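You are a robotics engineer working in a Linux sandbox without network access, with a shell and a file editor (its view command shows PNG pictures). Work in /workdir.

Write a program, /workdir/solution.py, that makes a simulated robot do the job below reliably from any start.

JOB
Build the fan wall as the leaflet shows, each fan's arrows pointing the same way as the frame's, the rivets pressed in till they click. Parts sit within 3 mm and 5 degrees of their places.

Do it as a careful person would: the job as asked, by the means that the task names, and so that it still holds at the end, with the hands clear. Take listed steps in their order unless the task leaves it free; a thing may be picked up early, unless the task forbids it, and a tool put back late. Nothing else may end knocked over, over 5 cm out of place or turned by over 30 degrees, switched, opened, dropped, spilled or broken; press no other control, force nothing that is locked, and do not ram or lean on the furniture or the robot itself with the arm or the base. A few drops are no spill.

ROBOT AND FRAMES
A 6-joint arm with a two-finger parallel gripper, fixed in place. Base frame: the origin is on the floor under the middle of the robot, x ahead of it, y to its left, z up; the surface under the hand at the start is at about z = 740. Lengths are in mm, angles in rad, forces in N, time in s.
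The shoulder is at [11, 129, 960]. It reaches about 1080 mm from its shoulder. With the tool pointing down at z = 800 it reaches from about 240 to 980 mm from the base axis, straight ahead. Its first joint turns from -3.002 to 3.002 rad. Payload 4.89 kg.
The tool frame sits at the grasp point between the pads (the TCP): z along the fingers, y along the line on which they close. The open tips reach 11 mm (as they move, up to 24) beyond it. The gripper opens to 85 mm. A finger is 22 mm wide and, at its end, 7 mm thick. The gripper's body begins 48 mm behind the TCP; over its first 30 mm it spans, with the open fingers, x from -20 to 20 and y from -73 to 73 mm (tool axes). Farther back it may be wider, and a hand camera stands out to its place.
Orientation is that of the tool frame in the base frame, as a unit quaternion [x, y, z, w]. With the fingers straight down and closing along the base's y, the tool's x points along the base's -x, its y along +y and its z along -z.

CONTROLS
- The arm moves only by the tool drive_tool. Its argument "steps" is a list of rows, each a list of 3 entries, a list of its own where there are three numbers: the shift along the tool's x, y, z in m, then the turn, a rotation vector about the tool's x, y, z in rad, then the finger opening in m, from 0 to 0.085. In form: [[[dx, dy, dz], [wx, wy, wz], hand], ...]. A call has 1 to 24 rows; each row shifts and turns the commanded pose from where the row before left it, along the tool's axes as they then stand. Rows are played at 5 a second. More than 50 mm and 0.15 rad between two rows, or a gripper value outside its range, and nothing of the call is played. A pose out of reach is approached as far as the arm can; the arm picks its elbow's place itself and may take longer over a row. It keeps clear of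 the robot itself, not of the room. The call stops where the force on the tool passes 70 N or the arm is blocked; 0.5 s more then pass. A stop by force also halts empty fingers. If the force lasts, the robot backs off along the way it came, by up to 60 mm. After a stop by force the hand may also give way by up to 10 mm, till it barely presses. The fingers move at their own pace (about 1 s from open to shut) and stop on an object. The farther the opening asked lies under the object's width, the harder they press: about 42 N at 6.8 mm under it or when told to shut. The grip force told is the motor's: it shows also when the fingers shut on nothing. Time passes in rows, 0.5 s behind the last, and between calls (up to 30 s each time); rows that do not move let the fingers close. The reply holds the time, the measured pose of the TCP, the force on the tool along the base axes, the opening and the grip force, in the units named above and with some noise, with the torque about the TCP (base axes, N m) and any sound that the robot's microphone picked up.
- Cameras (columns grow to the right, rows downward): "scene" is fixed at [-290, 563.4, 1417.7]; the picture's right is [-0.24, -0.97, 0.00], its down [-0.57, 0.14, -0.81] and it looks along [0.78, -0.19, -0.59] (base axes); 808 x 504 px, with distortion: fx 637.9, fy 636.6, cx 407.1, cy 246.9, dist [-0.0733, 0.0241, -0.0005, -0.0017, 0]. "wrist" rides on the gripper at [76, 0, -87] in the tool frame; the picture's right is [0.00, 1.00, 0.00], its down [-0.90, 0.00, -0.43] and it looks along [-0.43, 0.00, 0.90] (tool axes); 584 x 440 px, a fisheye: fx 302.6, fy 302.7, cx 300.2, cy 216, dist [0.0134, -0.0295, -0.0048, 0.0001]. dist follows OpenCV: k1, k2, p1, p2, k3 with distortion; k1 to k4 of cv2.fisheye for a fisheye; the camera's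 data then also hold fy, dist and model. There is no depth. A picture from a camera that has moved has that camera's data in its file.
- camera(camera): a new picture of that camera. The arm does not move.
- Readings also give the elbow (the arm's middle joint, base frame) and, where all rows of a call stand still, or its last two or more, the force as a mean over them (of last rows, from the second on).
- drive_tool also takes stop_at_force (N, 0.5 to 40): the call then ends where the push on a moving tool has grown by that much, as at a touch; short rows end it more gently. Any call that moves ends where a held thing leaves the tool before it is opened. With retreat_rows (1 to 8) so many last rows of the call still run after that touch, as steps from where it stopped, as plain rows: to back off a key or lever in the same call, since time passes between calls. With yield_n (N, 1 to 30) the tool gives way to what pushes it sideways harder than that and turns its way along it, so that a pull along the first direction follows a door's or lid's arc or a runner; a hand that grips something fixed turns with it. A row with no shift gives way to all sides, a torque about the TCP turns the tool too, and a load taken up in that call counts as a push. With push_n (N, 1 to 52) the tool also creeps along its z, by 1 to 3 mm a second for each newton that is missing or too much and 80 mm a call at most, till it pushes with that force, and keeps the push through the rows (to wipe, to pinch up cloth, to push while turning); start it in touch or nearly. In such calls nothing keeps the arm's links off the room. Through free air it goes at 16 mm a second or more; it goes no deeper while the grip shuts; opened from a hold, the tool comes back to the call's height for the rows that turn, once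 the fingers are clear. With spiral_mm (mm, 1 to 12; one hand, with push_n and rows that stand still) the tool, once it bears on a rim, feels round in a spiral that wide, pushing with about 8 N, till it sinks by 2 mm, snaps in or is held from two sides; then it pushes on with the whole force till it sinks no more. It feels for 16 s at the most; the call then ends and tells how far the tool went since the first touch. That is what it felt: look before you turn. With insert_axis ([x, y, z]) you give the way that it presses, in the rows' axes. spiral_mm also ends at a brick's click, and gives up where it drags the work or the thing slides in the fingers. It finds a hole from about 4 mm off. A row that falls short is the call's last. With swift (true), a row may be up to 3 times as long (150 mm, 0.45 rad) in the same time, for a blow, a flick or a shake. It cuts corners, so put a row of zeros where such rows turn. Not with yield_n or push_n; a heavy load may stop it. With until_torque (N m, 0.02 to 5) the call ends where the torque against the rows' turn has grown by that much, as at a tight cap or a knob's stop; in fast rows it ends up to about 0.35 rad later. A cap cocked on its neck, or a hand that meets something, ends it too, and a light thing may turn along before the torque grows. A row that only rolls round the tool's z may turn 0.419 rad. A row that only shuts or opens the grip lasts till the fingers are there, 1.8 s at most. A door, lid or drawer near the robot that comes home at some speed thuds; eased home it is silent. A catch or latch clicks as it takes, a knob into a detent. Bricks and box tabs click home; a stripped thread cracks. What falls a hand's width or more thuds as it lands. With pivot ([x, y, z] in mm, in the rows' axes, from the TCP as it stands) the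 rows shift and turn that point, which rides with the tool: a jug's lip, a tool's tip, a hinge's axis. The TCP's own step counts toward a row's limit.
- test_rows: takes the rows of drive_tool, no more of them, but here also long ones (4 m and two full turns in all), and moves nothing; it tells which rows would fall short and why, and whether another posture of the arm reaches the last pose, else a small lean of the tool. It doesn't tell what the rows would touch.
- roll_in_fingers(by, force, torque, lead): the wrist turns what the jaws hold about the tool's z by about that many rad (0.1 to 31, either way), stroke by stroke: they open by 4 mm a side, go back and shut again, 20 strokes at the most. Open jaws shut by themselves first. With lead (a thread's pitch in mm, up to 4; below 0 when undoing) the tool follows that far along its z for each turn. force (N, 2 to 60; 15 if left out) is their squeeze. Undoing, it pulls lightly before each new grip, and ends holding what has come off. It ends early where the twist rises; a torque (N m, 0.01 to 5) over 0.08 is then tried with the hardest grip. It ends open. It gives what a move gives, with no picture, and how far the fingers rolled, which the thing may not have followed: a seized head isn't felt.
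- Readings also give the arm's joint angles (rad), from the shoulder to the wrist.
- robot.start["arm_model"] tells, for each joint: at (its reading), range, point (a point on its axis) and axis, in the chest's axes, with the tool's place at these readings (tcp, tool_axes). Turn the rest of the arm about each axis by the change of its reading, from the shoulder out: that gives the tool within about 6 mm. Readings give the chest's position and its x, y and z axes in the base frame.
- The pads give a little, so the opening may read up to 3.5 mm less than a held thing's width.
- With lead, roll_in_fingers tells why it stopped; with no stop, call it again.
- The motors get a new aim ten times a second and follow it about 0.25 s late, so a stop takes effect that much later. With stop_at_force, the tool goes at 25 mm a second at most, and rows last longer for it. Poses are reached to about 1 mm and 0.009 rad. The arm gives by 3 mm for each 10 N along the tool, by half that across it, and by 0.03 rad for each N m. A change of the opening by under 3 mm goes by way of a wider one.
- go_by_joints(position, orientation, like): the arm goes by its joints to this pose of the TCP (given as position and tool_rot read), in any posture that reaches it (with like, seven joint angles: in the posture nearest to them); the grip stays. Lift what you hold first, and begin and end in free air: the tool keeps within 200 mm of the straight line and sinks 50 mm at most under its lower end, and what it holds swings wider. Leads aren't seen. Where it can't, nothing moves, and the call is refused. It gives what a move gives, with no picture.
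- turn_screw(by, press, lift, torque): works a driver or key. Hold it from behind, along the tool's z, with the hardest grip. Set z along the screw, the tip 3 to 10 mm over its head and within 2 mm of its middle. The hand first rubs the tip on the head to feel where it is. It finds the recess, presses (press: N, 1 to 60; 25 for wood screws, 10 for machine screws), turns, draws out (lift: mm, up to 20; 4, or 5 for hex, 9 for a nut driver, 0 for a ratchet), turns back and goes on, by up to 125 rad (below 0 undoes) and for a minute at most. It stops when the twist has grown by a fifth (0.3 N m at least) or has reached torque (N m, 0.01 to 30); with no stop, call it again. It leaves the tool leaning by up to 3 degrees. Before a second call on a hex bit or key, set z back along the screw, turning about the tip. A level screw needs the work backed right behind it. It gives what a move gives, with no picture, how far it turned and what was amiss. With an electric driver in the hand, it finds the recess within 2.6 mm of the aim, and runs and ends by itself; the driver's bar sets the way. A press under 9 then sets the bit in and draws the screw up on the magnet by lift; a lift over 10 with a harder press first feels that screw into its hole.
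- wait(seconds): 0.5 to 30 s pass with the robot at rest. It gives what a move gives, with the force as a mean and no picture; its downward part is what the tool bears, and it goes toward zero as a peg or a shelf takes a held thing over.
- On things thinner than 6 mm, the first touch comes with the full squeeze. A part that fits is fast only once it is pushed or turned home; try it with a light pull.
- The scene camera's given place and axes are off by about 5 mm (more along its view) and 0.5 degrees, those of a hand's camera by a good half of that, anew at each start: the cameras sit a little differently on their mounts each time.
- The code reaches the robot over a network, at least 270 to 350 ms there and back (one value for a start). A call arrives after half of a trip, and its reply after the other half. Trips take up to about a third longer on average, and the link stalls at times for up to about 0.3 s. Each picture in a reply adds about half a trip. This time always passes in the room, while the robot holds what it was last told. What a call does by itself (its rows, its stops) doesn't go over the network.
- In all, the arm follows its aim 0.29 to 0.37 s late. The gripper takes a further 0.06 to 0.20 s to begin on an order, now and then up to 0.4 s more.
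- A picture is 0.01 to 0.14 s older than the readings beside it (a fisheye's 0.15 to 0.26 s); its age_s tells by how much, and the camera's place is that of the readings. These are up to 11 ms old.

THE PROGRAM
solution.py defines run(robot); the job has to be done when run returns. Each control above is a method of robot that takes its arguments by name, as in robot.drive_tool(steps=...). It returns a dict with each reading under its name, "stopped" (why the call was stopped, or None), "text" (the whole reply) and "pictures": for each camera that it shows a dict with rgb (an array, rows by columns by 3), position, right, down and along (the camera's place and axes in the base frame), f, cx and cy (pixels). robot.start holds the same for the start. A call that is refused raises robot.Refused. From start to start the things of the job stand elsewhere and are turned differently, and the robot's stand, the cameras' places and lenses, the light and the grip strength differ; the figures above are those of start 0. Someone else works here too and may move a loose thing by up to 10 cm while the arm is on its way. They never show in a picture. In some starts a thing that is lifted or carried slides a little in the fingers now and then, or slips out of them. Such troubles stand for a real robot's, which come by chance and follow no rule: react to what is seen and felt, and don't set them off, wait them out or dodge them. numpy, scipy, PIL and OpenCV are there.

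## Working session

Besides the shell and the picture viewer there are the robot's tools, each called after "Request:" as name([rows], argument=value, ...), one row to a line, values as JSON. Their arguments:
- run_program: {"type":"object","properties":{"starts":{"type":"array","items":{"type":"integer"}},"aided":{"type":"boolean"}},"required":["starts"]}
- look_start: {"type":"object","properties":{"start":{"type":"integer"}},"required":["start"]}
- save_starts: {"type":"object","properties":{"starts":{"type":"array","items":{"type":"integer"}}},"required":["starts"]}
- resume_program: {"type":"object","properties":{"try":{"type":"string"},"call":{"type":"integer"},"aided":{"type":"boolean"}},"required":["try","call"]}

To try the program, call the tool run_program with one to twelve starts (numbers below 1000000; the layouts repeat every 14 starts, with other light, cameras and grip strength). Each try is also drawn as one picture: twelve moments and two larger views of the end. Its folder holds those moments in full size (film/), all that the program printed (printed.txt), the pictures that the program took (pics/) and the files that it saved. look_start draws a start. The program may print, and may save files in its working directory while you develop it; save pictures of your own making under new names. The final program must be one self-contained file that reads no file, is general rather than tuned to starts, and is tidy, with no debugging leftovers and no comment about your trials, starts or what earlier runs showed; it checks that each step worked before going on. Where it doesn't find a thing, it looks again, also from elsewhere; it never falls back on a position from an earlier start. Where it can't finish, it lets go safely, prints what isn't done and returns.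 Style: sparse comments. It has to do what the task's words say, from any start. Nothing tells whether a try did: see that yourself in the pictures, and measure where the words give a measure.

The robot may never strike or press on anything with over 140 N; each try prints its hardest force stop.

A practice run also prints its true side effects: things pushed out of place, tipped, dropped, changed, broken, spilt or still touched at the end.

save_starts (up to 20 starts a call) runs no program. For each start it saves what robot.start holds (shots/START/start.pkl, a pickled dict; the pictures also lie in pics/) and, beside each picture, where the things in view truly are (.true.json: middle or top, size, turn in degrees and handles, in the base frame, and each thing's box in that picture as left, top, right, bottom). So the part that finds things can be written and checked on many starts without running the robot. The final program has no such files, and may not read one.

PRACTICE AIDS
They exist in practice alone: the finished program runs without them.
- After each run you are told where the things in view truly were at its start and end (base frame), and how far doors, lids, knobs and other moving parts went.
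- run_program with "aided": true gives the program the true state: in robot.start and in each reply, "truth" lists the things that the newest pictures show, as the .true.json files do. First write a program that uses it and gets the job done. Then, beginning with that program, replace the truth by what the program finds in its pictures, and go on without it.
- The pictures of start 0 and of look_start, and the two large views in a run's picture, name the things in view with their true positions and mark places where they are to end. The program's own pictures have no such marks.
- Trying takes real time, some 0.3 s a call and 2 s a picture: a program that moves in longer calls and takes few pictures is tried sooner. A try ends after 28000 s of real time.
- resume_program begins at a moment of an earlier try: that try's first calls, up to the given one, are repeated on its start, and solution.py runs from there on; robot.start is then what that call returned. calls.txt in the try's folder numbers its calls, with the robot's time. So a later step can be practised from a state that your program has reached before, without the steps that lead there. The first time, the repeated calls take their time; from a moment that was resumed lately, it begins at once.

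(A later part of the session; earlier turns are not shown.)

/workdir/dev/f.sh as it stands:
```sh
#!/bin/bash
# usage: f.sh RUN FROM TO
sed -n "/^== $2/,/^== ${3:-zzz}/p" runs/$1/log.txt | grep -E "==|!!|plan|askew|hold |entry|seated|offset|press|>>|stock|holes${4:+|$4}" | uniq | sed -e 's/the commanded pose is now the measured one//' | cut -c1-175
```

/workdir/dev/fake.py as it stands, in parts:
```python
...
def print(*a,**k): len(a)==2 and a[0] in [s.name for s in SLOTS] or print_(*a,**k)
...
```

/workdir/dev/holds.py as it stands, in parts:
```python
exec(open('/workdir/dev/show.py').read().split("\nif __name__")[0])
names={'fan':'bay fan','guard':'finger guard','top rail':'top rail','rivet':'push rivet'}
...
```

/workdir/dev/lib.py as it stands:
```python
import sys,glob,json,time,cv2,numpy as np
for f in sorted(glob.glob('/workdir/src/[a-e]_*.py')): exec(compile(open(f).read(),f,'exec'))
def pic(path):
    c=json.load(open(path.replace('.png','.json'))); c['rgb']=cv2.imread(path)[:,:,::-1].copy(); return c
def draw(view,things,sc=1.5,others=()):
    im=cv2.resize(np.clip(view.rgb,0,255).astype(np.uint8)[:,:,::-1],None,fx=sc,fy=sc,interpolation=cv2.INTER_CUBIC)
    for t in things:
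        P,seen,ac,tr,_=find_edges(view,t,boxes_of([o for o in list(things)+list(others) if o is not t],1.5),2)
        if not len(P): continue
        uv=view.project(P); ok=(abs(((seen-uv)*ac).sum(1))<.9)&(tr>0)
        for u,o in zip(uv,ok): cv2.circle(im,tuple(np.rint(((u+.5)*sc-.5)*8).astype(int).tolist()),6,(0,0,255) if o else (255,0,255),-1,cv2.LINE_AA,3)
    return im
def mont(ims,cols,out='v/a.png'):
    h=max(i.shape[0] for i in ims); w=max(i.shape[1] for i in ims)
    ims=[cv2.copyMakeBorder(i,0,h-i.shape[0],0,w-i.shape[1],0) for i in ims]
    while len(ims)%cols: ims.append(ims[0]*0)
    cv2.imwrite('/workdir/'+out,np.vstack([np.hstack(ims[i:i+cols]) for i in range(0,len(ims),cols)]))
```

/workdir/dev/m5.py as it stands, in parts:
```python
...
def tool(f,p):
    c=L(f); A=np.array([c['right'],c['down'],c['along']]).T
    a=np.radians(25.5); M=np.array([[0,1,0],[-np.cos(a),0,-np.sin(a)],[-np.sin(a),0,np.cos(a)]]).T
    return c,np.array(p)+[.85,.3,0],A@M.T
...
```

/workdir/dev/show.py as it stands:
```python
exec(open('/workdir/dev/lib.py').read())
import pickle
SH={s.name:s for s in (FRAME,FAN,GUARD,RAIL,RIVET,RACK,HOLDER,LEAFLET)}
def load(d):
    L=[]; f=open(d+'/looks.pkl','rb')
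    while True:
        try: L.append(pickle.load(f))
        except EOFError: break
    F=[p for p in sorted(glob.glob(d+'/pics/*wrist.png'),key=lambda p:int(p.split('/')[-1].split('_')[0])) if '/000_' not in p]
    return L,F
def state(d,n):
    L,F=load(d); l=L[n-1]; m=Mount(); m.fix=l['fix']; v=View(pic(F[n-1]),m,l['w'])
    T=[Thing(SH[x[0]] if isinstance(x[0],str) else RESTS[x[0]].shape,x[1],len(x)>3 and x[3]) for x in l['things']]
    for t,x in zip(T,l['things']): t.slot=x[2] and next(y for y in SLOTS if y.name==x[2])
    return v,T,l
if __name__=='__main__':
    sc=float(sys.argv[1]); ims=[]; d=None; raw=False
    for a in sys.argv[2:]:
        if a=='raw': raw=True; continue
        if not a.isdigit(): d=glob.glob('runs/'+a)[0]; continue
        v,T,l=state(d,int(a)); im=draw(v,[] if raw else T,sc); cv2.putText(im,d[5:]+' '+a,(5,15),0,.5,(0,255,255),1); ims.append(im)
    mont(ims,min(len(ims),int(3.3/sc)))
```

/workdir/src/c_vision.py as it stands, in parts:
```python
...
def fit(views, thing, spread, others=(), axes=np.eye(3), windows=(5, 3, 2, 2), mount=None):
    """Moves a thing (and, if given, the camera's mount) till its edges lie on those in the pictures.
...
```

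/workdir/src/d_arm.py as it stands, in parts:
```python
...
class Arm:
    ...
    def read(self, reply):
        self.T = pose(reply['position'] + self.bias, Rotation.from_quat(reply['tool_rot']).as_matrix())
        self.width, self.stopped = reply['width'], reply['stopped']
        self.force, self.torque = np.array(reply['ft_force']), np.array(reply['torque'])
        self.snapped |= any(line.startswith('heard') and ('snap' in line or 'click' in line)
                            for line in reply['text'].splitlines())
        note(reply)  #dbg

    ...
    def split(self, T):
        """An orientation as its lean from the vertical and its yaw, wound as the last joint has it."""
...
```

View /workdir/runs/015_start3/film.png

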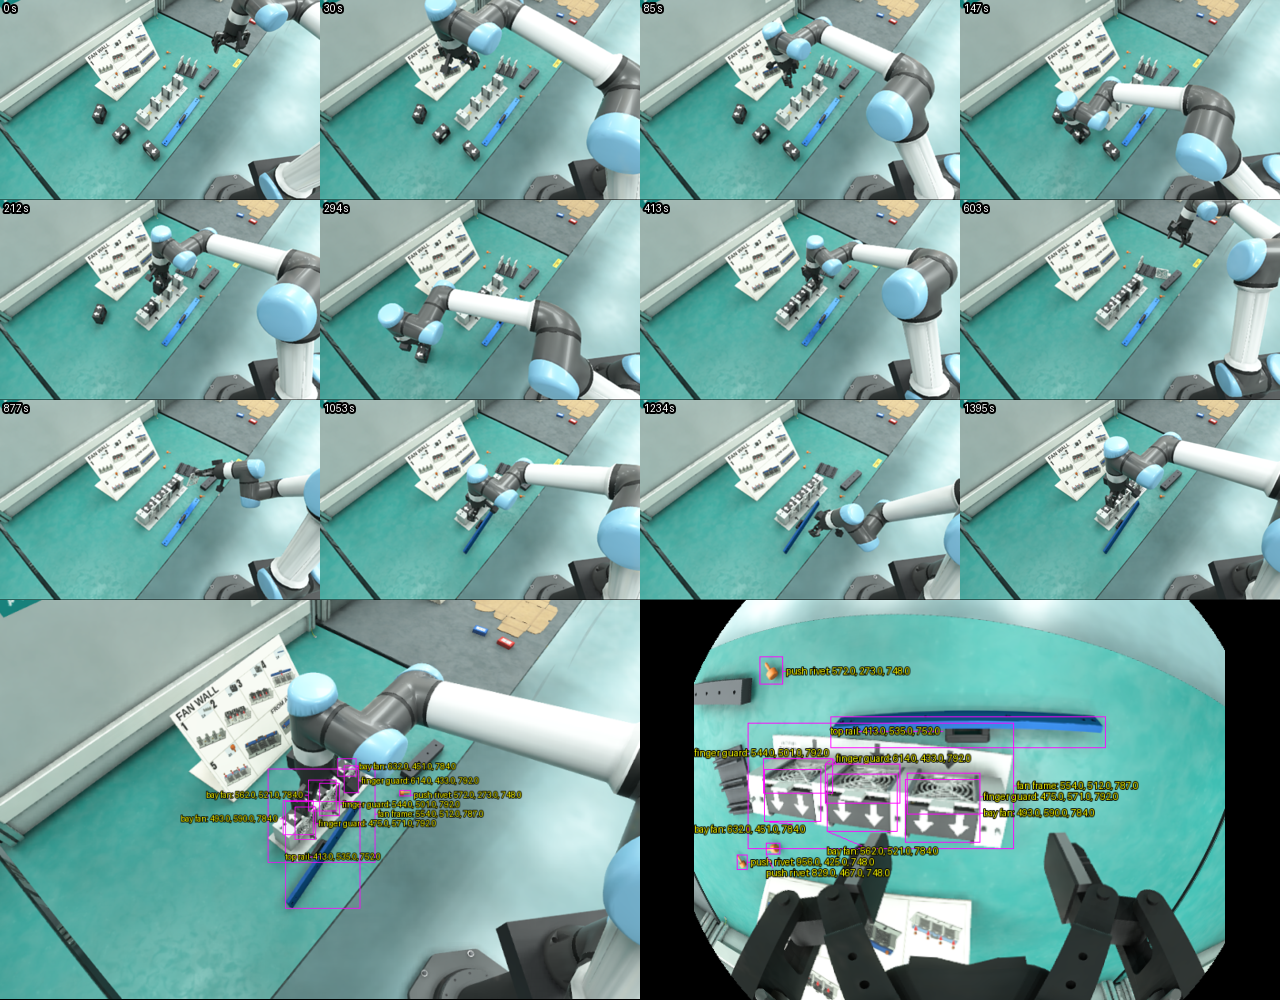

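```bash
cd /workdir; grep -B7 "not in the fingers" runs/015_start3/log.txt | cut -c1-170; cat > dev/truth.py <<'EOF'
exec(open('/workdir/dev/show.py').read().split("\nif __name__")[0])
d=glob.glob('runs/'+sys.argv[1])[0]; L,F=load(d); last=[]
for l in L:
    for u in l['truth']:
        if not any(v['name']==u['name'] and norm(np.subtract(u['centre'],v['centre']))<4 for v in last):
            last.append(u)
            if l['n']>12 and l['held'] is None and (len(sys.argv)<3 or any(a in u['name'] for a in sys.argv[2:])): print(l['n'],u['name'],np.round(u['centre']).tolist(),'yaw',u['yaw'],'tilt',u['tilt'])
EOF
python dev/truth.py 015_start3 rivet rack; python dev/show.py 1.1 015_start3 raw 39 40 44 45 77 78
```

```text
  look 45 t 578.5 w 84.7
  confirm guard(askew 88) q0.77 [777.2, 217.7, 755.1] truth[0.5, -0.3, 0.9] tilt 89 moved 1.2 0
  confirm guard(askew 88) q0.75 [777.1, 217.6, 754.9] truth[0.7, -0.2, 1.1] tilt 89 moved 0.2 0
    2  at [791.9, 225.6, 795.8] err [1.8, -1.8, -0.1] [1.8, -0.5, -1.9] F [0.1, 0.3, 0.1] M [1.0, 2.0, 2.0] w 84.7
    1  at [791.8, 224.4, 795.9] err [1.7, -2.3, -0.2] [1.8, -0.5, -1.9] F [-0.1, 0.8, 0.0] M [-1.0, 3.0, 2.0] w 84.7
    8 {'stop_at_force': 7} at [783.0, 225.7, 767.2] err [2.0, -2.2, -0.4] [1.8, -0.5, -1.9] F [-0.2, -0.6, 0.3] M [2.0, 0.0, 1.0] w 84.7
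    2  at [781.9, 225.7, 765.3] err [1.8, -2.1, -0.6] [1.8, -0.5, -1.9] F [-0.6, 0.6, 1.3] M [-1.0, 0.0, -3.0] w 84.7
!! the guard is not in the fingers
--
    2  at [420.8, 546.0, 795.5] err [-0.5, 0.1, 0.0] [-2.6, 2.1, 3.9] F [0.6, 0.3, 0.5] M [2.0, 0.0, -1.0] w 74.0
  look 82 t 1087.4 w 74.0
  confirm top rail(askew 106) q0.81 [413.6, 535.5, 752.1] truth[-0.9, 1.0, -0.2] tilt 107 moved 0.4 0
  confirm top rail(askew 105) q0.81 [413.6, 535.6, 752.1] truth[-0.9, 0.9, -0.2] tilt 107 moved 0.1 0
    2  at [421.6, 545.7, 794.8] err [-0.6, 0.1, -0.4] [-3.1, 0.8, 3.7] F [0.2, -0.1, 0.0] M [1.0, -1.0, -2.0] w 74.0
    8 {'stop_at_force': 7} at [420.4, 545.9, 765.9] err [-1.6, 0.4, 0.2] [-3.1, 0.8, 3.7] F [0.4, 0.4, 0.2] M [0.0, 2.0, -2.0] w 74.0
    2  at [421.7, 545.9, 763.2] err [-1.2, 0.7, 0.1] [-3.1, 0.8, 3.7] F [-0.6, 0.0, 1.1] M [-5.0, -2.0, -2.0] w 74.0
!! the top rail is not in the fingers
40 push rivet [1049.0, 33.0, 15.0] yaw 49.0 tilt 180
46 rivet holder [684.0, 193.0, 753.0] yaw -50.0 tilt 0
```

View /workdir/v/a.png

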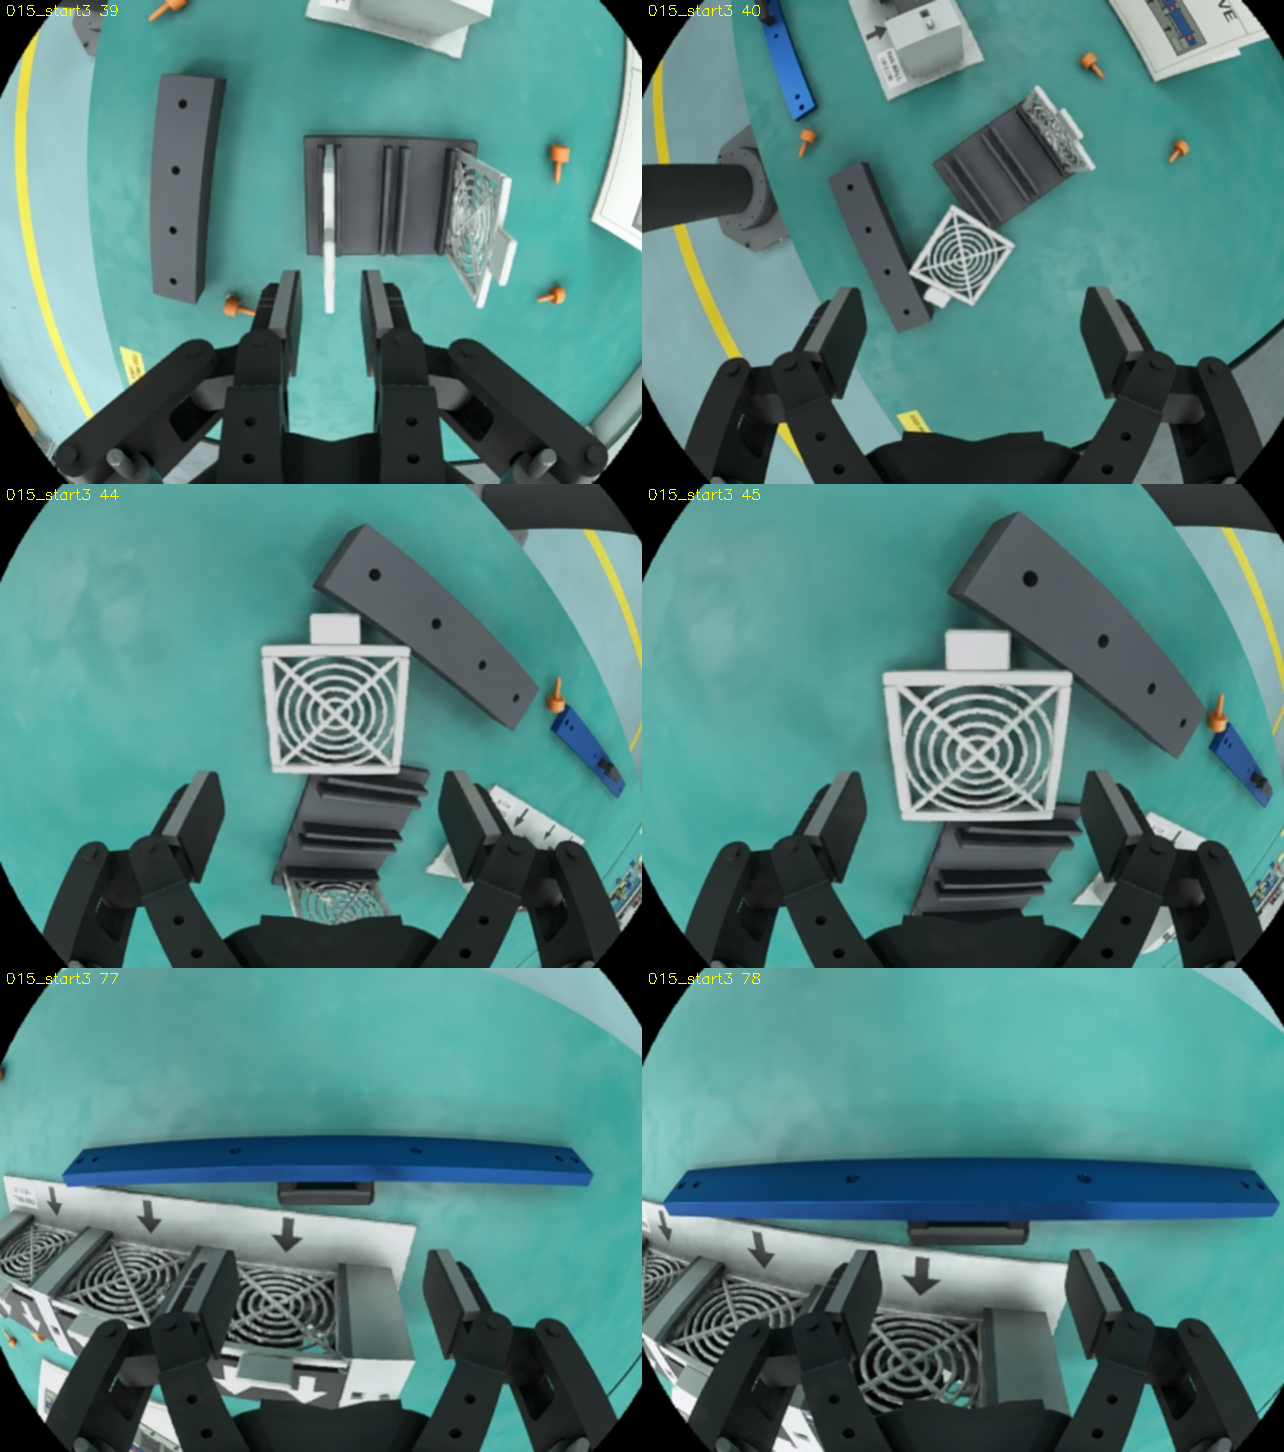

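```bash
cd /workdir; dev/f.sh 015_start1 "guard 3" "the top rail" "look" | grep -v "^  look.* w 8[45]" | cut -c1-160; dev/f.sh 015_start1 "rivet 1" | cut -c1-160
```

```text
== guard 3
  plan guard(0) q0.77 [770.5, 546.5, 794.5] truth[0.5, 0.4, -0.5] tilt 0 w 5 cost 0.0 z [0.0, -0.0, -1.0] None
  look 42 t 566.2 w 24.1
  look 43 t 569.6 w 24.1
== guard 3
  look 44 t 591.8 w 4.8
  hold guard(1) q0.78 [344.4, 640.8, 905.7] truth[-0.4, 0.1, 0.3] tilt 0 shift [-0.8, -0.0, 1.0] [-0.7, -2.5, -0.8]
  entry (0, 0) False left 84.7
  look 45 t 607.2 w 4.8
  hold guard(0) q0.62 [398.5, 704.7, 861.5] truth[5.5, -4.8, 16.4] tilt 3 shift [7.0, -0.2, 21.4] [-1.5, -0.2, -0.4]
  look 46 t 620.6 w 4.8
  hold guard(0) q0.64 [344.7, 638.0, 900.8] truth[-6.7, 7.9, 19.2] tilt 2 shift [3.1, 0.2, 3.0] [1.7, 0.2, 1.8]
  entry (0, 0) True left 72.4
  seated, left 60.7 0
  look 47 t 640.4 w 4.8
  hold guard(0) q0.60 [400.6, 701.0, 858.2] truth[-3.6, 4.8, 44.7] tilt 2 shift [-5.1, 0.5, 25.4] [4.0, 0.0, 1.6]
  look 48 t 647.8 w 4.8
  hold guard(0) q0.57 [342.9, 638.1, 904.8] truth[-2.9, 3.7, 45.1] tilt 2 shift [-0.1, -0.1, 0.4] [-1.7, 0.1, -0.2]
  entry (0, 0) True left 72.7
  seated, left 34.7 0
  look 49 t 671.2 w 4.8
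  hold guard(0) q0.49 [402.8, 700.1, 882.7] truth[-2.8, 3.7, 45.3] tilt 3 shift [-0.2, 0.3, 0.2] [2.6, 0.0, 1.2]
  entry (1.5, 0) True left 73.8
  seated, left 34.7 0
  look 50 t 694.4 w 4.8
  hold guard(40) q0.70 [447.8, 653.5, 895.6] truth[-49.8, 51.4, 32.3] tilt 3 shift [71.7, 0.2, -15.1] [1.8, 704.6, -1.8]
  look 51 t 702.1 w 4.8
  hold guard(35) q0.50 [301.5, 682.6, 926.0] truth[17.4, -17.7, 48.9] tilt 43 shift [-63.8, -0.4, 23.9] [-3.0, -608.9, 1.5]
  entry (1.5, 0) True left 74.0
  seated, left 22.5 0
  look 52 t 724.2 w 4.8
  hold guard(24) q0.68 [438.4, 663.1, 886.5] truth[-42.4, 42.8, 50.4] tilt 9 shift [55.2, 0.0, -10.3] [0.1, 422.7, 4.9]
  look 53 t 731.5 w 4.8
  hold guard(44) q0.56 [294.0, 688.1, 915.1] truth[23.0, -23.3, 58.8] tilt 33 shift [-70.5, -0.3, 24.2] [-2.1, -774.3, 3.1]
  entry (1.5, 0) True left 73.7
  seated, left 22.7 0
  look 54 t 753.5 w 4.8
  hold guard(0) q0.54 [402.6, 700.9, 886.1] truth[-12.7, 12.9, 62.9] tilt 12 shift [0.9, 0.8, -2.8] [6.3, -0.4, 0.2]
  look 55 t 760.2 w 4.8
  hold guard(0) q0.54 [342.8, 640.8, 905.7] truth[-12.9, 13.1, 61.2] tilt 12 shift [0.7, -0.5, -1.1] [-4.5, -0.6, 0.7]
  entry (1.5, 0) True left 73.4
  seated, left 26.3 0
  look 56 t 781.3 w 4.8
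  hold guard(0) q0.74 [402.4, 699.8, 883.7] truth[-12.5, 13.0, 61.2] tilt 12 shift [0.3, 0.6, -0.6] [4.9, -0.2, -0.1]
  entry (-1.5, 0) True left 73.7
  seated, left 26.3 0
  look 57 t 801.0 w 4.8
  hold guard(0) q0.69 [404.4, 697.8, 883.5] truth[-12.5, 13.0, 61.5] tilt 12 shift [0.3, 0.5, -0.7] [4.8, -0.2, -0.7]
  entry (0, 1.5) True left 73.8
  seated, left 26.0 0
  look 58 t 820.3 w 4.8
  hold guard(0) q0.64 [402.5, 698.3, 883.0] truth[-12.5, 13.5, 60.9] tilt 12 shift [0.2, 0.4, -0.5] [3.5, -0.2, -0.6]
!! guard 3 does not go in
   >> ['out of reach, approached as far as the arm can: row 1 (row 1: joint 3 at its end (1 is at the shoulder); short by 5.0 mm and 0.0 rad)']
   >> ['out of reach, approached as far as the arm can: row 1 (row 1: joint 3 at its end (1 is at the shoulder); short by 4.0 mm and 0.0 rad)']
== guard 3
  plan guard(0) q0.77 [771.1, 545.9, 794.5] truth[-231.1, 13.9, -2.6] tilt 0 w 5 cost 0.0 z [0.0, -0.0, -1.0] None
  look 59 t 854.7 w 24.2
!! the guard is not where it was
  askew guard(askew 5) q0.83 [775.7, 548.0, 793.6] truth[-0.7, -0.2, 0.3] tilt 6
  stock guard(askew 5) q0.83 [775.7, 548.0, 793.6] truth[-0.7, -0.2, 0.3] tilt 6
== guard 3
  plan guard(askew 5) q0.83 [775.7, 548.0, 793.6] truth[-0.7, -0.2, 0.3] tilt 6 w 26 cost 8.0 z [0.5, 0.3, -0.8] None
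  look 64 t 920.6 w 42.4
  confirm guard(askew 4) q0.72 [775.7, 548.2, 793.6] truth[-0.8, -0.4, 0.4] tilt 6 moved 0.3 0
  look 65 t 924.1 w 42.4
  confirm guard(askew 4) q0.69 [775.7, 548.3, 793.4] truth[-0.8, -0.4, 0.6] tilt 6 moved 0.2 0
  confirm guard(askew 5) q0.71 [776.0, 548.5, 793.2] truth[-1.0, -0.6, 0.8] tilt 6 moved 0.4 0
== guard 3
  look 66 t 942.6 w 25.8
  hold guard(askew 0) q0.65 [339.7, 637.3, 904.9] truth[-0.7, -0.4, 1.1] tilt 2 shift [0.4, 0.1, -0.5] [0.4, 0.6, 0.9]
  entry (0, 0) False left 79.6
  look 67 t 959.2 w 25.8
  hold guard(askew 0) q0.73 [403.0, 697.9, 883.0] truth[-1.0, -0.0, 1.0] tilt 2 shift [0.3, 0.2, -0.4] [-1.5, 0.5, 0.5]
  entry (1.5, 0) False left 79.6
  look 68 t 972.2 w 25.8
  hold guard(askew 0) q0.71 [401.1, 699.8, 883.4] truth[-0.1, 0.1, 1.6] tilt 2 shift [0.3, 0.2, -0.4] [-1.6, 0.5, 1.0]
  entry (-1.5, 0) False left 79.5
  look 69 t 985.1 w 25.8
  hold guard(askew 0) q0.73 [402.7, 699.3, 883.1] truth[-0.7, -0.4, 0.9] tilt 2 shift [0.4, 0.1, -0.5] [-0.9, -0.0, 1.0]
  entry (0, 1.5) False left 80.0
  look 70 t 997.7 w 25.8
  hold guard(askew 0) q0.71 [401.1, 698.5, 883.3] truth[-0.1, -0.5, 0.6] tilt 2 shift [0.6, 0.1, -0.7] [-0.9, 0.8, 0.1]
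  entry (0, -1.5) False left 79.6
  look 71 t 1008.7 w 25.8
  hold guard(askew 0) q0.73 [401.7, 699.1, 883.3] truth[0.3, -0.2, 0.7] tilt 2 shift [1.3, 0.2, -1.4] [-1.9, 1.9, 1.0]
  entry (3, 0) False left 79.4
  look 72 t 1021.0 w 25.8
  hold guard(askew 0) q0.73 [399.4, 700.0, 883.5] truth[-0.4, -0.1, 0.5] tilt 3 shift [1.3, 0.1, -1.4] [-1.5, 2.0, 1.1]
  entry (-3, 0) False left 79.8
  look 73 t 1032.7 w 25.8
  hold guard(askew 0) q0.73 [403.8, 695.5, 883.7] truth[0.1, 0.4, 1.2] tilt 3 shift [1.4, 0.1, -1.6] [-1.0, 1.9, -0.4]
  entry (0, 0) False left 79.5
  look 74 t 1044.9 w 25.8
  hold guard(askew 0) q0.65 [400.0, 698.9, 884.1] truth[-0.0, 1.0, 0.9] tilt 3 shift [2.2, 0.0, -2.4] [-2.0, 2.0, 1.5]
  look 75 t 1052.7 w 25.8
  hold guard(askew 0) q0.59 [338.2, 637.1, 905.4] truth[0.8, 0.9, 0.6] tilt 3 shift [0.1, -0.0, -0.1] [-0.9, 1.9, 0.6]
  entry (0, 0) False left 80.7
  look 76 t 1068.3 w 25.8
  hold guard(askew 0) q0.67 [401.8, 698.4, 883.2] truth[0.2, 0.6, 0.8] tilt 3 shift [0.1, -0.1, -0.1] [-2.3, 1.8, 1.6]
!! guard 3 does not go in
  look 77 t 1081.9 w 25.8
  hold guard(askew 90) q0.70 [219.9, 776.9, 787.8] truth[0.0, -1.9, 0.2] tilt 94 shift [0.2, 0.4, 1.0] [0.6, 0.8, -2.6]
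== guard 3
  plan guard(90) q0.83 [221.8, 780.1, 742.5] truth[-1.8, -5.2, 45.5] tilt 94 w 26 cost 8.0 z [0.0, 0.8, -0.6] None
  look 78 t 1103.4 w 41.4
  look 79 t 1107.2 w 41.4
== guard 3
  look 80 t 1131.8 w 26.1
  hold guard(0) q0.51 [340.6, 638.3, 904.7] truth[-0.6, -0.3, 0.4] tilt 0 shift [-0.6, -0.4, 1.6] [0.8, -1.3, -0.2]
  entry (0, 0) True left 73.3
  seated, left 7.3 6
== guard 3
  look 81 t 1158.1 w 39.7
  offset 0.0 guard(0) q0.82 [403.6, 700.2, 791.2] truth[-0.6, -0.2, 0.8] tilt 0 26 off [0.7, 0.2, -0.8]
== the top rail
== rivet 1
  holes top rail(0) q0.93 [453.4, 611.2, 842.7] truth[-0.3, -0.3, 0.3] tilt 0 off [0.4, 0.3, 0.0]
  plan rivet(90) q0.88 [711.7, 389.4, 748.5] truth[-0.6, 0.6, -0.5] tilt 90 w 17 cost 0.0 z [0.3, 0.5, -0.8] None
== rivet 1
   >> ['heard: thud', 'stopped in row 13: the held thing left the tool; ']
!! stopped in row 13: the held thing left the tool; 
  stock rivet(90) q0.86 [580.6, 418.4, 748.5] truth[-0.5, -0.4, 0.5] tilt 90
  stock rivet(90) q0.70 [602.4, 443.9, 748.5] truth[-0.4, 0.1, 0.5] tilt 90
== rivet 1
  holes top rail(0) q0.92 [453.3, 611.3, 842.8] truth[-0.2, -0.3, 0.3] tilt 0 off [0.0, 0.1, 0.0]
  plan rivet(90) q0.86 [580.6, 418.4, 748.5] truth[-0.5, -0.4, 0.5] tilt 90 w 17 cost 0.0 z [-0.4, 0.4, -0.8] None
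== rivet 1
  hold rivet(0) q0.91 [554.9, 507.2, 873.6] truth[0.2, -0.3, 0.5] tilt 0 shift [-0.2, -0.1, -0.2] [0.2, 0.0, -0.2]
  offset 0.0 top rail(0) q0.68 [453.4, 611.7, 842.5] truth[-0.4, -0.7, 0.6] tilt 0 48 off [0.2, 0.4, -0.3]
  entry (0, 0) True left 4.2
  seated, left 0.0 0
== rivet 1
   >> ['heard: snap']
  press 8 left -0.8 True
== rivet 2
  holes top rail(0) q0.71 [453.3, 611.2, 842.8] truth[-0.2, -0.3, 0.3] tilt 0 off [0.1, 0.1, 0.0]
  plan rivet(90) q0.84 [584.2, 644.7, 748.5] truth[-1.2, 0.3, -0.4] tilt 90 w 31 cost 2.0 z [0.0, 0.0, -1.0] [605.8, 640.8, 748.5]
== rivet 2
  holes top rail(0) q0.72 [453.5, 611.3, 842.8] truth[-0.5, -0.3, 0.3] tilt 0 off [-0.0, -0.0, 0.0]
  plan rivet(90) q0.84 [598.3, 646.2, 748.5] truth[-0.3, 1.8, 0.6] tilt 90 w 17 cost 0.0 z [-0.5, 0.3, -0.8] None
== rivet 2
  hold rivet(0) q0.91 [486.7, 576.4, 874.3] truth[-0.6, -0.4, 0.7] tilt 0 shift [-0.2, -0.2, 0.3] [0.4, 0.0, -0.6]
  offset 0.0 top rail(0) q0.70 [453.7, 612.0, 842.4] truth[-0.7, -1.0, 0.7] tilt 0 65 off [0.3, 0.7, -0.4]
  entry (0, 0) True left 2.3
  seated, left 0.4 0
== rivet 2
   >> ['heard: snap']
  press 8 left -0.5 True
== rivet 3
  holes top rail(0) q0.80 [452.6, 611.9, 842.8] truth[0.4, 0.1, 0.3] tilt 0 off [-0.8, 0.1, -0.0]
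  plan rivet(90) q0.70 [602.4, 443.9, 748.5] truth[-0.4, 0.1, 0.6] tilt 90 w 17 cost 2.0 z [-0.1, 0.3, -0.9] [539.4, 392.6, 748.5]
== rivet 3
  holes top rail(0) q0.74 [452.9, 612.1, 842.8] truth[0.1, -0.1, 0.4] tilt 0 off [-0.2, -0.0, -0.0]
  plan rivet(90) q0.70 [548.1, 389.4, 748.5] truth[0.9, -3.4, 0.6] tilt 90 w 17 cost 0.0 z [0.5, -0.2, -0.8] None
== rivet 3
  hold rivet(0) q0.83 [422.3, 648.8, 871.2] truth[-4.2, -1.8, -0.1] tilt 0 shift [-1.4, -0.2, 3.9] [0.2, 0.0, -0.3]
  offset 0.0 top rail(0) q0.72 [453.8, 613.0, 842.1] truth[-0.7, -1.0, 0.9] tilt 0 66 off [0.8, 1.0, -0.6]
  entry (0, 0) False left 11.2
  hold rivet(0) q0.87 [418.7, 647.5, 860.6] truth[-3.6, -3.5, -0.5] tilt 0 shift [-0.0, 0.0, 0.1] [-0.1, 0.0, 0.1]
  entry (0, -1.3) False left 11.3
  hold rivet(0) q0.91 [419.5, 648.0, 859.2] truth[-3.4, -3.0, -0.1] tilt 0 shift [0.0, 0.0, 0.1] [-0.1, 0.0, 0.2]
  entry (0, 1.3) False left 11.2
  hold rivet(0) q0.91 [417.9, 645.8, 860.0] truth[-3.8, -2.8, 0.0] tilt 1 shift [-0.1, 0.1, 0.1] [-0.2, 0.0, 0.3]
  entry (0, -2.6) False left 11.3
  hold rivet(0) q0.91 [419.2, 649.2, 859.7] truth[-3.2, -3.2, -0.6] tilt 0 shift [-0.0, 0.0, 0.1] [-0.1, 0.0, 0.2]
  entry (0, 2.6) False left 11.3
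  hold rivet(0) q0.91 [417.4, 645.4, 860.0] truth[-3.3, -2.3, 0.1] tilt 0 shift [-0.0, 0.0, 0.1] [-0.1, 0.0, 0.2]
  entry (-1.3, 0) False left 11.1
  hold rivet(0) q0.87 [420.8, 646.6, 859.8] truth[-3.7, -2.6, 0.3] tilt 0 shift [-0.0, 0.0, 0.2] [-0.1, 0.0, 0.1]
  entry (1.3, 0) False left 11.4
  hold rivet(0) q0.91 [417.2, 647.7, 860.3] truth[-3.1, -2.7, -0.2] tilt 1 shift [-0.0, 0.0, 0.1] [-0.1, 0.0, 0.1]
  entry (0, 0) False left 11.0
  hold rivet(0) q0.91 [418.2, 647.7, 860.4] truth[-3.2, -2.7, -0.3] tilt 1 shift [-0.1, 0.0, 0.2] [-0.1, 0.0, 0.1]
  entry (0, -1.3) False left 11.2
  hold rivet(0) q0.96 [420.5, 648.3, 859.4] truth[-3.5, -3.3, -0.3] tilt 1 shift [-0.1, 0.0, 0.1] [-0.1, 0.0, 0.2]
!! rivet 3 does not go in
  hold rivet(90) q1.00 [325.5, 597.6, 791.7] truth[0.5, 0.4, 4.4] tilt 90 shift [0.1, 0.1, 0.2] [-0.5, 0.1, 0.7]
== rivet 3
  holes top rail(0) q0.75 [453.0, 612.2, 842.8] truth[0.1, -0.2, 0.3] tilt 0 off [0.0, -0.0, 0.0]
  plan rivet(90) q0.70 [325.9, 596.3, 748.5] truth[2.2, -1.2, -0.4] tilt 90 w 17 cost 0.0 z [-0.3, 0.5, -0.8] None
== rivet 3
  hold rivet(0) q0.68 [419.7, 647.0, 873.0] truth[-0.7, -0.0, 0.1] tilt 1 shift [-0.2, -0.1, -0.1] [0.1, 0.0, -0.2]
  offset 0.0 top rail(0) q0.77 [453.7, 612.9, 842.2] truth[-0.7, -0.9, 0.9] tilt 0 79 off [0.7, 0.8, -0.6]
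  entry (0, 0) True left 3.1
  seated, left -0.1 0
== rivet 3
   >> ['heard: snap']
  press 8 left -0.6 True
== rivet 4
  holes top rail(0) q0.92 [453.2, 611.3, 842.8] truth[-0.1, -0.3, 0.3] tilt 0 off [1.0, 0.1, 0.0]
  plan rivet(90) q0.89 [923.6, 544.7, 748.5] truth[-0.6, 0.3, -0.4] tilt 90 w 31 cost 2.0 z [0.6, -0.1, -0.8] [804.7, 403.9, 748.5]
== rivet 4
  holes top rail(0) q0.81 [453.7, 611.3, 842.8] truth[-0.6, -0.4, 0.3] tilt 0 off [0.0, 0.0, 0.0]
  plan rivet(90) q0.89 [806.0, 394.7, 748.5] truth[-3.0, -2.8, 0.5] tilt 90 w 17 cost 1.0 z [0.1, -0.5, -0.9] None
== rivet 4
  hold rivet(0) q0.47 [349.4, 716.2, 874.2] truth[0.7, -0.3, -0.2] tilt 0 shift [1.0, -0.0, 0.8] [0.0, 0.0, -0.1]
  offset 0.0 top rail(0) q0.65 [454.3, 612.4, 842.3] truth[-1.3, -1.4, 0.7] tilt 0 33 off [0.6, 1.1, -0.5]
  entry (0, 0) True left 2.5
  seated, left -0.6 0
== rivet 4
   >> ['heard: snap']
  press 8 left -0.7 True
```

```bash
cd /workdir; grep -B6 -A3 -E "fell short|slipped|row 1:" runs/015_start0/log.txt | cut -c1-175; dev/f.sh 015_start0 "rivet 3" | cut -c1-160
```

```text
    3  at [751.8, 186.2, 885.2] err [0.2, 0.5, 0.7] [-2.3, -1.6, 2.5] F [-0.5, 0.6, -0.5] M [1.0, 2.0, 2.0] w 24.1
  look 26 t 306.1 w 24.1
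  confirm guard(0) q0.80 [751.5, 186.4, 794.5] truth[-0.6, 0.1, -0.5] tilt 0 moved 0.6 0
  confirm guard(90) q0.92 [759.5, 183.1, 786.0] truth[-8.6, 3.4, 8.0] tilt 0 moved 0.3 3
   >> ['out of reach, approached as far as the arm can: row 6 (row 6: joint 3 at its end (1 is at the shoulder); short by 4.0 mm and 0.052 rad)']
    13  at [796.0, 168.2, 837.4] err [-47.7, 16.9, 51.4] [-290.7, -781.8, 0.3] F [0.3, 0.5, 0.2] M [-5.0, -2.0, -1.0] w 24.1
!! the arm fell short
    2  at [780.2, 152.1, 863.3] err [-2.6, -0.4, 0.0] [0.8, 4.4, -0.1] F [0.7, -0.3, -0.6] M [0.0, 1.0, -1.0] w 24.1
  travel 0 short 0.0 to [783.7, 140.6, 975.3]
    15  at [782.7, 140.9, 975.5] err [-1.1, 0.3, 0.2] [0.5, 5.6, 2.9] F [-0.1, 0.1, 0.8] M [0.0, 4.0, -2.0] w 85.2
--
    3  at [747.8, 172.6, 884.7] err [0.4, 0.5, 1.3] [-4.8, -0.6, -4.2] F [-0.5, 0.4, -0.1] M [-3.0, 1.0, 1.0] w 24.0
  look 51 t 611.2 w 24.0
  confirm guard(askew 6) q0.81 [750.7, 181.7, 792.3] truth[-0.8, 0.8, 1.7] tilt 6 moved 2.3 0
  confirm guard(askew 90) q0.92 [758.9, 179.5, 783.8] truth[-9.0, 3.0, 10.2] tilt 6 moved 0.1 3
   >> ['out of reach, approached as far as the arm can: row 7 (row 7: joint 3 at its end (1 is at the shoulder); short by 6.0 mm and 0.07 rad)']
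    14  at [793.6, 158.6, 834.5] err [-49.4, 11.3, 50.7] [-286.2, -727.8, -61.5] F [-0.4, -0.6, 0.5] M [-4.0, -2.0, 1.0] w 24.0
!! the arm fell short
    2  at [780.1, 141.2, 859.0] err [-0.6, 0.1, -0.1] [0.6, 3.6, 0.4] F [0.3, 0.7, 0.1] M [2.0, -1.0, 1.0] w 24.0
  travel 0 short 0.0 to [778.1, 129.8, 975.3]
    16  at [779.1, 130.0, 974.5] err [1.0, 0.2, -0.8] [2.0, 0.7, 0.2] F [-0.3, -0.4, 0.4] M [-1.0, -1.0, 3.0] w 85.1
--
    5 {'stop_at_force': 25} at [754.3, 195.7, 871.8] err [-0.7, 0.5, 0.0] [1.6, -1.8, 2.7] F [-0.3, -0.6, -0.8] M [0.0, -3.0, -1.0] w 4.6
== guard 3
  travel 0 short 0.0 to [506.2, 341.8, 963.8]
    24  at [528.9, 328.1, 977.5] err [0.0, -0.4, 1.3] [2.2, 3.7, 1.6] F [-0.1, 0.2, -0.5] M [3.0, 0.0, 2.0] w 4.6
   >> ['heard: thud']
    3  at [506.6, 341.5, 976.0] err [0.3, -0.4, -0.3] [-0.6, 0.1, -0.7] F [0.9, -0.5, 0.0] M [-1.0, -3.0, 0.0] w 0.0
!! the guard has slipped out
   >> ['stopped in row 1: the held thing left the tool; the commanded pose is now the measured one']
    2  at [506.8, 341.5, 975.5] err [0.5, -0.4, -35.8] [-1.7, 2.6, -3.3] F [0.4, -0.1, -0.2] M [2.0, 0.0, 0.0] w 0.0
!! stopped in row 1: the held thing left the tool; the commanded pose is now the measured one
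    2  at [506.7, 341.6, 1011.7] err [-0.2, 0.1, 1.2] [3.0, -3.3, -0.0] F [-0.3, 0.7, -0.4] M [-2.0, 2.0, -5.0] w 0.0
  travel 0 short 0.0 to [529.1, 312.0, 975.3]
    24  at [527.4, 314.7, 979.9] err [0.7, -0.5, 0.7] [6.2, -0.4, 4.2] F [-0.4, -0.6, 0.9] M [3.0, 1.0, 1.0] w 85.2
--
    1  at [563.7, 202.2, 780.5] err [1.8, 0.2, -0.1] [1.4, 1.2, 4.1] F [-0.8, -0.6, 0.2] M [1.0, 2.0, 2.0] w 31.7
    4 {'stop_at_force': 7} at [564.8, 193.9, 768.4] err [1.2, -0.5, -1.2] [1.1, 3.9, 3.2] F [0.3, 0.4, 0.0] M [-1.0, 1.0, -4.0] w 31.7
    2  at [565.7, 193.9, 767.9] err [1.3, -0.2, -1.1] [1.4, 1.2, 4.1] F [-1.0, -0.8, -0.4] M [0.0, -1.0, -2.0] w 31.7
    5 {'stop_at_force': 25} at [565.4, 193.9, 788.6] err [1.0, -0.1, -0.4] [1.4, 1.2, 4.1] F [0.0, 0.0, -0.1] M [2.0, 2.0, 2.0] w 9.4
== rivet 3
  travel 0 short 0.0 to [535.0, 440.7, 895.1]
   >> ['stopped in row 1: the held thing left the tool; the commanded pose is now the measured one']
    21  at [565.3, 193.6, 788.4] err [30.3, -247.1, -124.9] [-1583.7, 206.5, 529.5] F [-0.1, -0.9, 0.7] M [5.0, -5.0, 1.0] w 0.0
!! stopped in row 1: the held thing left the tool; the commanded pose is now the measured one
    2  at [561.0, 212.8, 816.1] err [-0.2, -0.4, -1.0] [1.0, -0.8, 1.9] F [0.1, 0.7, -0.1] M [-1.0, -1.0, 1.0] w 0.0
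  travel 0 short 0.0 to [577.8, 158.9, 975.3]
    24  at [573.3, 174.4, 949.7] err [0.1, 0.5, -0.2] [4.0, 1.4, -0.2] F [-0.4, -0.6, -0.1] M [5.0, 5.0, 0.0] w 85.3
== rivet 3
  holes top rail(0) q0.85 [506.7, 490.3, 843.4] truth[0.1, 0.3, -0.4] tilt 0 off [0.3, -0.1, 0.0]
  plan rivet(90) q0.80 [570.5, 172.0, 748.6] truth[-0.7, 2.6, -0.5] tilt 90 w 17 cost 0.0 z [0.1, -0.6, -0.8] None
== rivet 3
   >> ['stopped in row 1: the held thing left the tool; ']
!! stopped in row 1: the held thing left the tool; 
  askew rivet(askew 89) q0.80 [527.9, 237.0, 749.3] truth[0.0, 0.5, -0.3] tilt 90
  stock rivet(askew 89) q0.80 [527.9, 237.0, 749.3] truth[0.0, 0.5, -0.3] tilt 90
== rivet 3
  holes top rail(0) q0.82 [507.0, 490.0, 843.4] truth[-0.1, 0.6, -0.4] tilt 0 off [0.4, -0.1, 0.0]
  plan rivet(askew 89) q0.80 [527.9, 237.0, 749.3] truth[0.0, 0.6, -0.3] tilt 90 w 17 cost 0.0 z [-0.5, -0.2, -0.8] None
  confirm rivet(askew 93) q0.73 [528.8, 237.7, 750.7] truth[-0.9, -0.1, -1.7] tilt 90 moved 1.3 0
  confirm rivet(askew 95) q0.89 [528.6, 237.8, 751.8] truth[-0.8, -0.2, -2.8] tilt 90 moved 0.8 0
  confirm rivet(askew 95) q0.95 [528.8, 237.8, 751.9] truth[-1.0, -0.3, -2.9] tilt 90 moved 0.2 0
== rivet 3
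  hold rivet(askew 0) q0.55 [544.2, 458.1, 874.3] truth[1.6, 2.5, 0.7] tilt 6 shift [0.8, 0.2, 0.8] [-0.3, -0.0, 0.5]
  offset 0.0 top rail(0) q0.67 [508.4, 491.1, 842.6] truth[-1.5, -0.5, 0.5] tilt 0 46 off [1.4, 1.1, -0.9]
  entry (0, 0) False left 10.1
  hold rivet(askew 0) q0.50 [543.4, 458.5, 860.8] truth[1.5, 3.1, 0.3] tilt 6 shift [-0.1, 0.1, -0.1] [-0.2, 0.0, 0.3]
  entry (0, -1.3) False left 10.0
  hold rivet(askew 0) q0.50 [542.7, 456.6, 860.2] truth[1.1, 3.0, -0.1] tilt 6 shift [-0.1, 0.1, -0.1] [-0.2, 0.0, 0.3]
  entry (0, 1.3) False left 10.3
  hold rivet(askew 0) q0.50 [544.2, 458.7, 859.7] truth[1.7, 2.9, 0.4] tilt 7 shift [-0.1, 0.1, -0.1] [-0.2, 0.0, 0.3]
  entry (0, -2.6) True left 4.0
  seated, left 0.0 0
== rivet 3
   >> ['heard: snap']
  press 8 left -0.5 True
== rivet 4
  holes top rail(0) q0.92 [507.3, 490.3, 843.4] truth[0.6, 0.3, -0.4] tilt 0 off [0.0, 0.6, 0.0]
  plan rivet(90) q0.79 [895.4, 368.2, 748.5] truth[-1.5, 1.4, -0.4] tilt 90 w 31 cost 2.0 z [0.0, 0.0, -1.0] [844.1, 341.3, 748.5]
== rivet 4
  holes top rail(0) q0.90 [507.3, 490.6, 843.4] truth[0.6, -0.0, -0.4] tilt 0 off [-0.1, 0.0, 0.0]
  plan rivet(90) q0.79 [839.1, 349.1, 748.5] truth[-6.2, -3.5, 0.6] tilt 90 w 17 cost 0.0 z [-0.3, 0.5, -0.8] None
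!! the rivet is not where it was
== rivet 4
  holes top rail(0) q0.90 [507.6, 490.4, 843.4] truth[0.3, 0.1, -0.3] tilt 0 off [0.1, 0.0, 0.0]
  plan rivet(90) q0.79 [832.9, 345.2, 748.5] truth[0.1, 0.3, 0.5] tilt 90 w 17 cost 1.0 z [-0.3, 0.4, -0.9] None
== rivet 4
  hold rivet(0) q0.37 [618.2, 395.0, 875.4] truth[0.7, 0.6, -0.3] tilt 0 shift [-0.1, -0.0, -0.0] [0.0, 0.0, -0.0]
  offset 0.0 top rail(0) q0.74 [506.1, 489.9, 843.3] truth[1.8, 0.7, -0.2] tilt 0 41 off [-1.4, -0.5, -0.1]
  entry (0, 0) True left 1.9
  seated, left 0.2 0
== rivet 4
   >> ['heard: snap']
  press 8 left -0.6 True
```

```bash
cd /workdir; sed -n '/look 44 /,/look 45 /p' runs/015_start1/log.txt | cut -c1-170; cat > /tmp/z.py <<'EOF'
exec(open('/workdir/dev/show.py').read().split("\nif __name__")[0])
ims=[]
for d,n in (('015_start1',44),('015_start1',45),('015_start1',46),('015_start3',61),('014_start0',27),('015_start1',50)):
    v,T,l=state('runs/'+d,n); p=T[l['held']]
    if n in (44,61,27): fit([v],p,(2,.3,2,.004,.003,.004),[t for t in T if t is not p],v.tool[:3,:3],(7,5,3,2,2))
    im=draw(v,[p],4.0,[t for t in T if t is not p]); ims.append(im[110*4:350*4,272*4:328*4])
mont(ims,6)
EOF
python /tmp/z.py
```

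```text
  look 44 t 591.8 w 4.8
  hold guard(1) q0.78 [344.4, 640.8, 905.7] truth[-0.4, 0.1, 0.3] tilt 0 shift [-0.8, -0.0, 1.0] [-0.7, -2.5, -0.8]
  confirm frame(0) q0.99 [461.6, 619.4, 786.6] truth[-0.6, 0.5, 0.4] tilt 0 moved 0.3 0
  travel 0 short 0.0 to [403.6, 699.6, 949.6]
    6  at [402.9, 701.0, 976.3] err [-0.8, 1.4, -0.8] [-5.9, -1.5, 1.7] F [0.0, 0.2, -0.4] M [3.0, 2.0, 2.0] w 4.8
    2  at [403.3, 699.8, 948.6] err [-0.3, 0.2, -1.0] [-4.0, -2.3, 1.7] F [0.8, -0.1, 0.0] M [2.0, 1.0, 0.0] w 4.8
    2  at [404.0, 700.0, 935.3] err [0.1, 0.6, -1.3] [-4.0, -2.3, 1.7] F [0.4, 0.5, -0.7] M [-1.0, 3.0, 0.0] w 4.8
    1  at [403.0, 700.0, 936.4] err [-0.5, 0.5, -0.5] [-4.0, -2.3, 1.7] F [-0.5, 0.4, 0.2] M [-1.0, -1.0, 2.0] w 4.8
    1  at [404.2, 700.1, 936.1] err [0.5, 0.6, -0.3] [-5.9, -1.5, 1.7] F [0.1, 0.7, -0.4] M [-2.0, -2.0, 0.0] w 4.8
    1  at [404.0, 700.2, 935.5] err [0.7, 0.6, -0.7] [-4.0, -2.3, 1.7] F [0.0, -0.2, -0.1] M [-2.0, -2.0, -3.0] w 4.8
    1  at [403.2, 700.0, 935.4] err [0.1, 0.5, -0.9] [-4.0, -2.3, 1.7] F [-0.7, 0.2, 0.1] M [2.0, 0.0, 4.0] w 4.8
    8 {'stop_at_force': 4} at [403.2, 700.0, 935.3] err [0.1, 0.5, 10.8] [-4.8, -4.1, 1.7] F [-0.1, 0.4, 0.8] M [-1.0, -7.0, 0.0] w 4.8
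  entry (0, 0) False left 84.7
    2 {'stop_at_force': 30} at [403.5, 700.2, 941.5] err [0.4, 0.6, -1.0] [-5.9, -1.5, -0.1] F [0.3, 1.0, -0.4] M [2.0, 1.0, -4.0] w 4.8
  look 45 t 607.2 w 4.8
```

View /workdir/v/a.png

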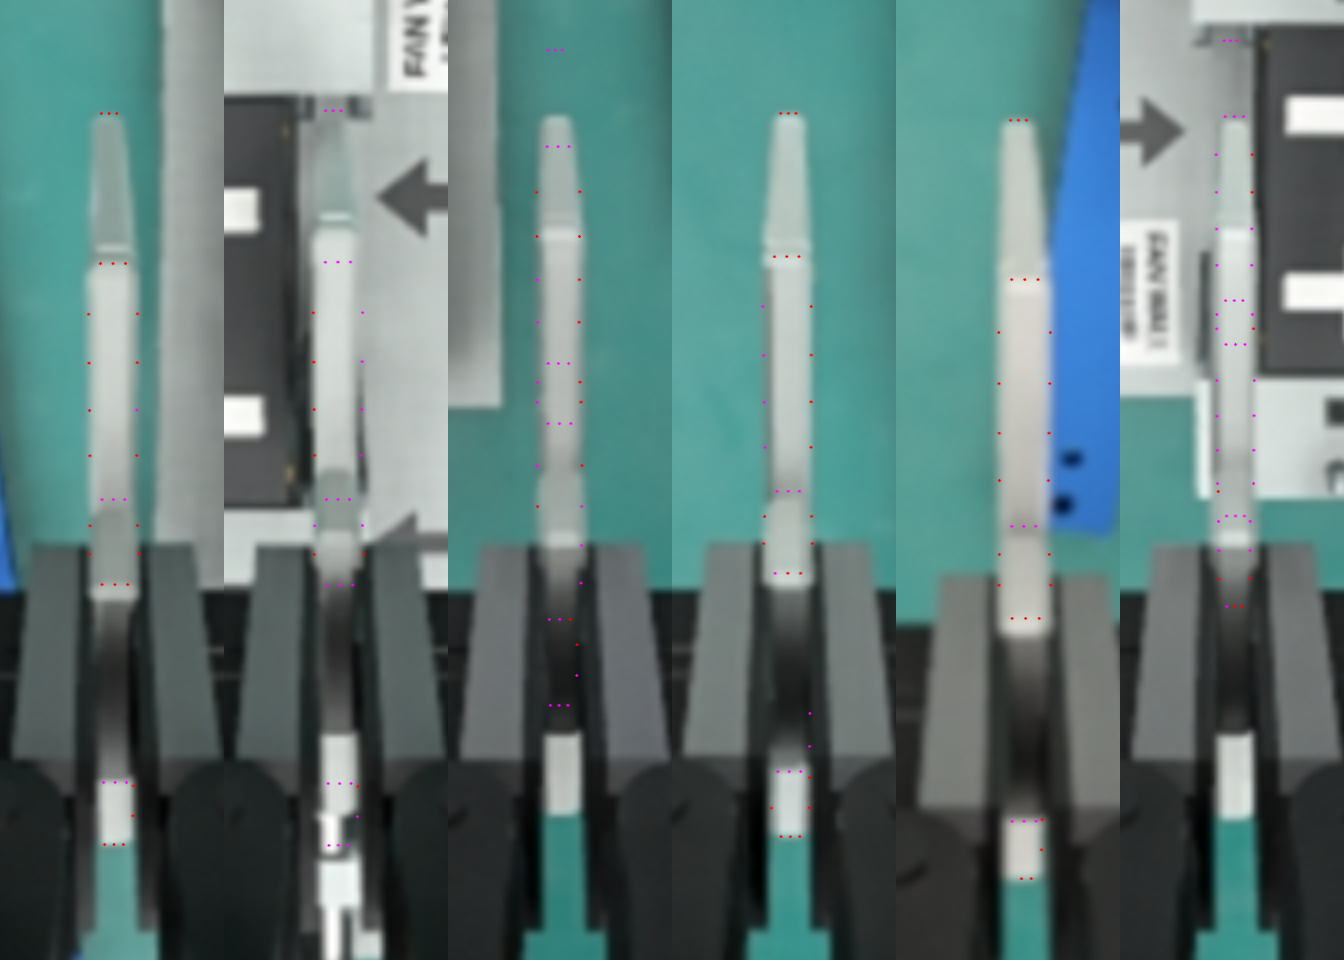

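```bash
cd /workdir; cat > /tmp/z.py <<'EOF'
exec(open('/workdir/dev/show.py').read().split("\nif __name__")[0])
L,F=load('runs/015_start1')
for u in L[66]['truth']:
    if u['name']=='finger guard' and u['centre'][2]>850: print(u)
ims=[]
for d,n in (('015_start1',66),('015_start1',75),('015_start1',80),('015_start3',65)):
    v,T,l=state('runs/'+d,n); p=T[l['held']]
    im=draw(v,[p],2.0,[t for t in T if t is not p]); ims.append(im[60*2:400*2,220*2:380*2])
mont(ims,4)
EOF
python /tmp/z.py; grep -n "rivet" runs/015_start0/calls.txt | head -2; grep -n "" runs/015_start3/calls.txt | sed -n '560,580p' | cut -c1-200
```

```text
{'name': 'finger guard', 'centre': [401.0, 698.0, 884.0], 'size': [80.0, 5.0, 97.0], 'yaw': -45.0, 'tilt': 2, 'foot_top_z': [835.0, 933.0]}
560:560 1115.2 s drive_tool
561:561 1116.5 s drive_tool
562:562 1116.8 s camera
563:563 1119.6 s drive_tool
564:564 1121.0 s drive_tool
565:565 1122.2 s drive_tool
566:566 1122.5 s camera
567:567 1127.6 s drive_tool
568:568 1128.9 s drive_tool
569:569 1130.1 s drive_tool
570:570 1130.4 s camera
571:571 1145.7 s drive_tool
572:572 1147.1 s drive_tool
573:573 1148.4 s drive_tool
574:574 1149.6 s drive_tool
575:575 1150.8 s drive_tool
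576:576 1151.2 s camera
577:577 1153.0 s drive_tool
578:578 1154.1 s drive_tool
579:579 1154.4 s camera
580:580 1158.5 s drive_tool
```

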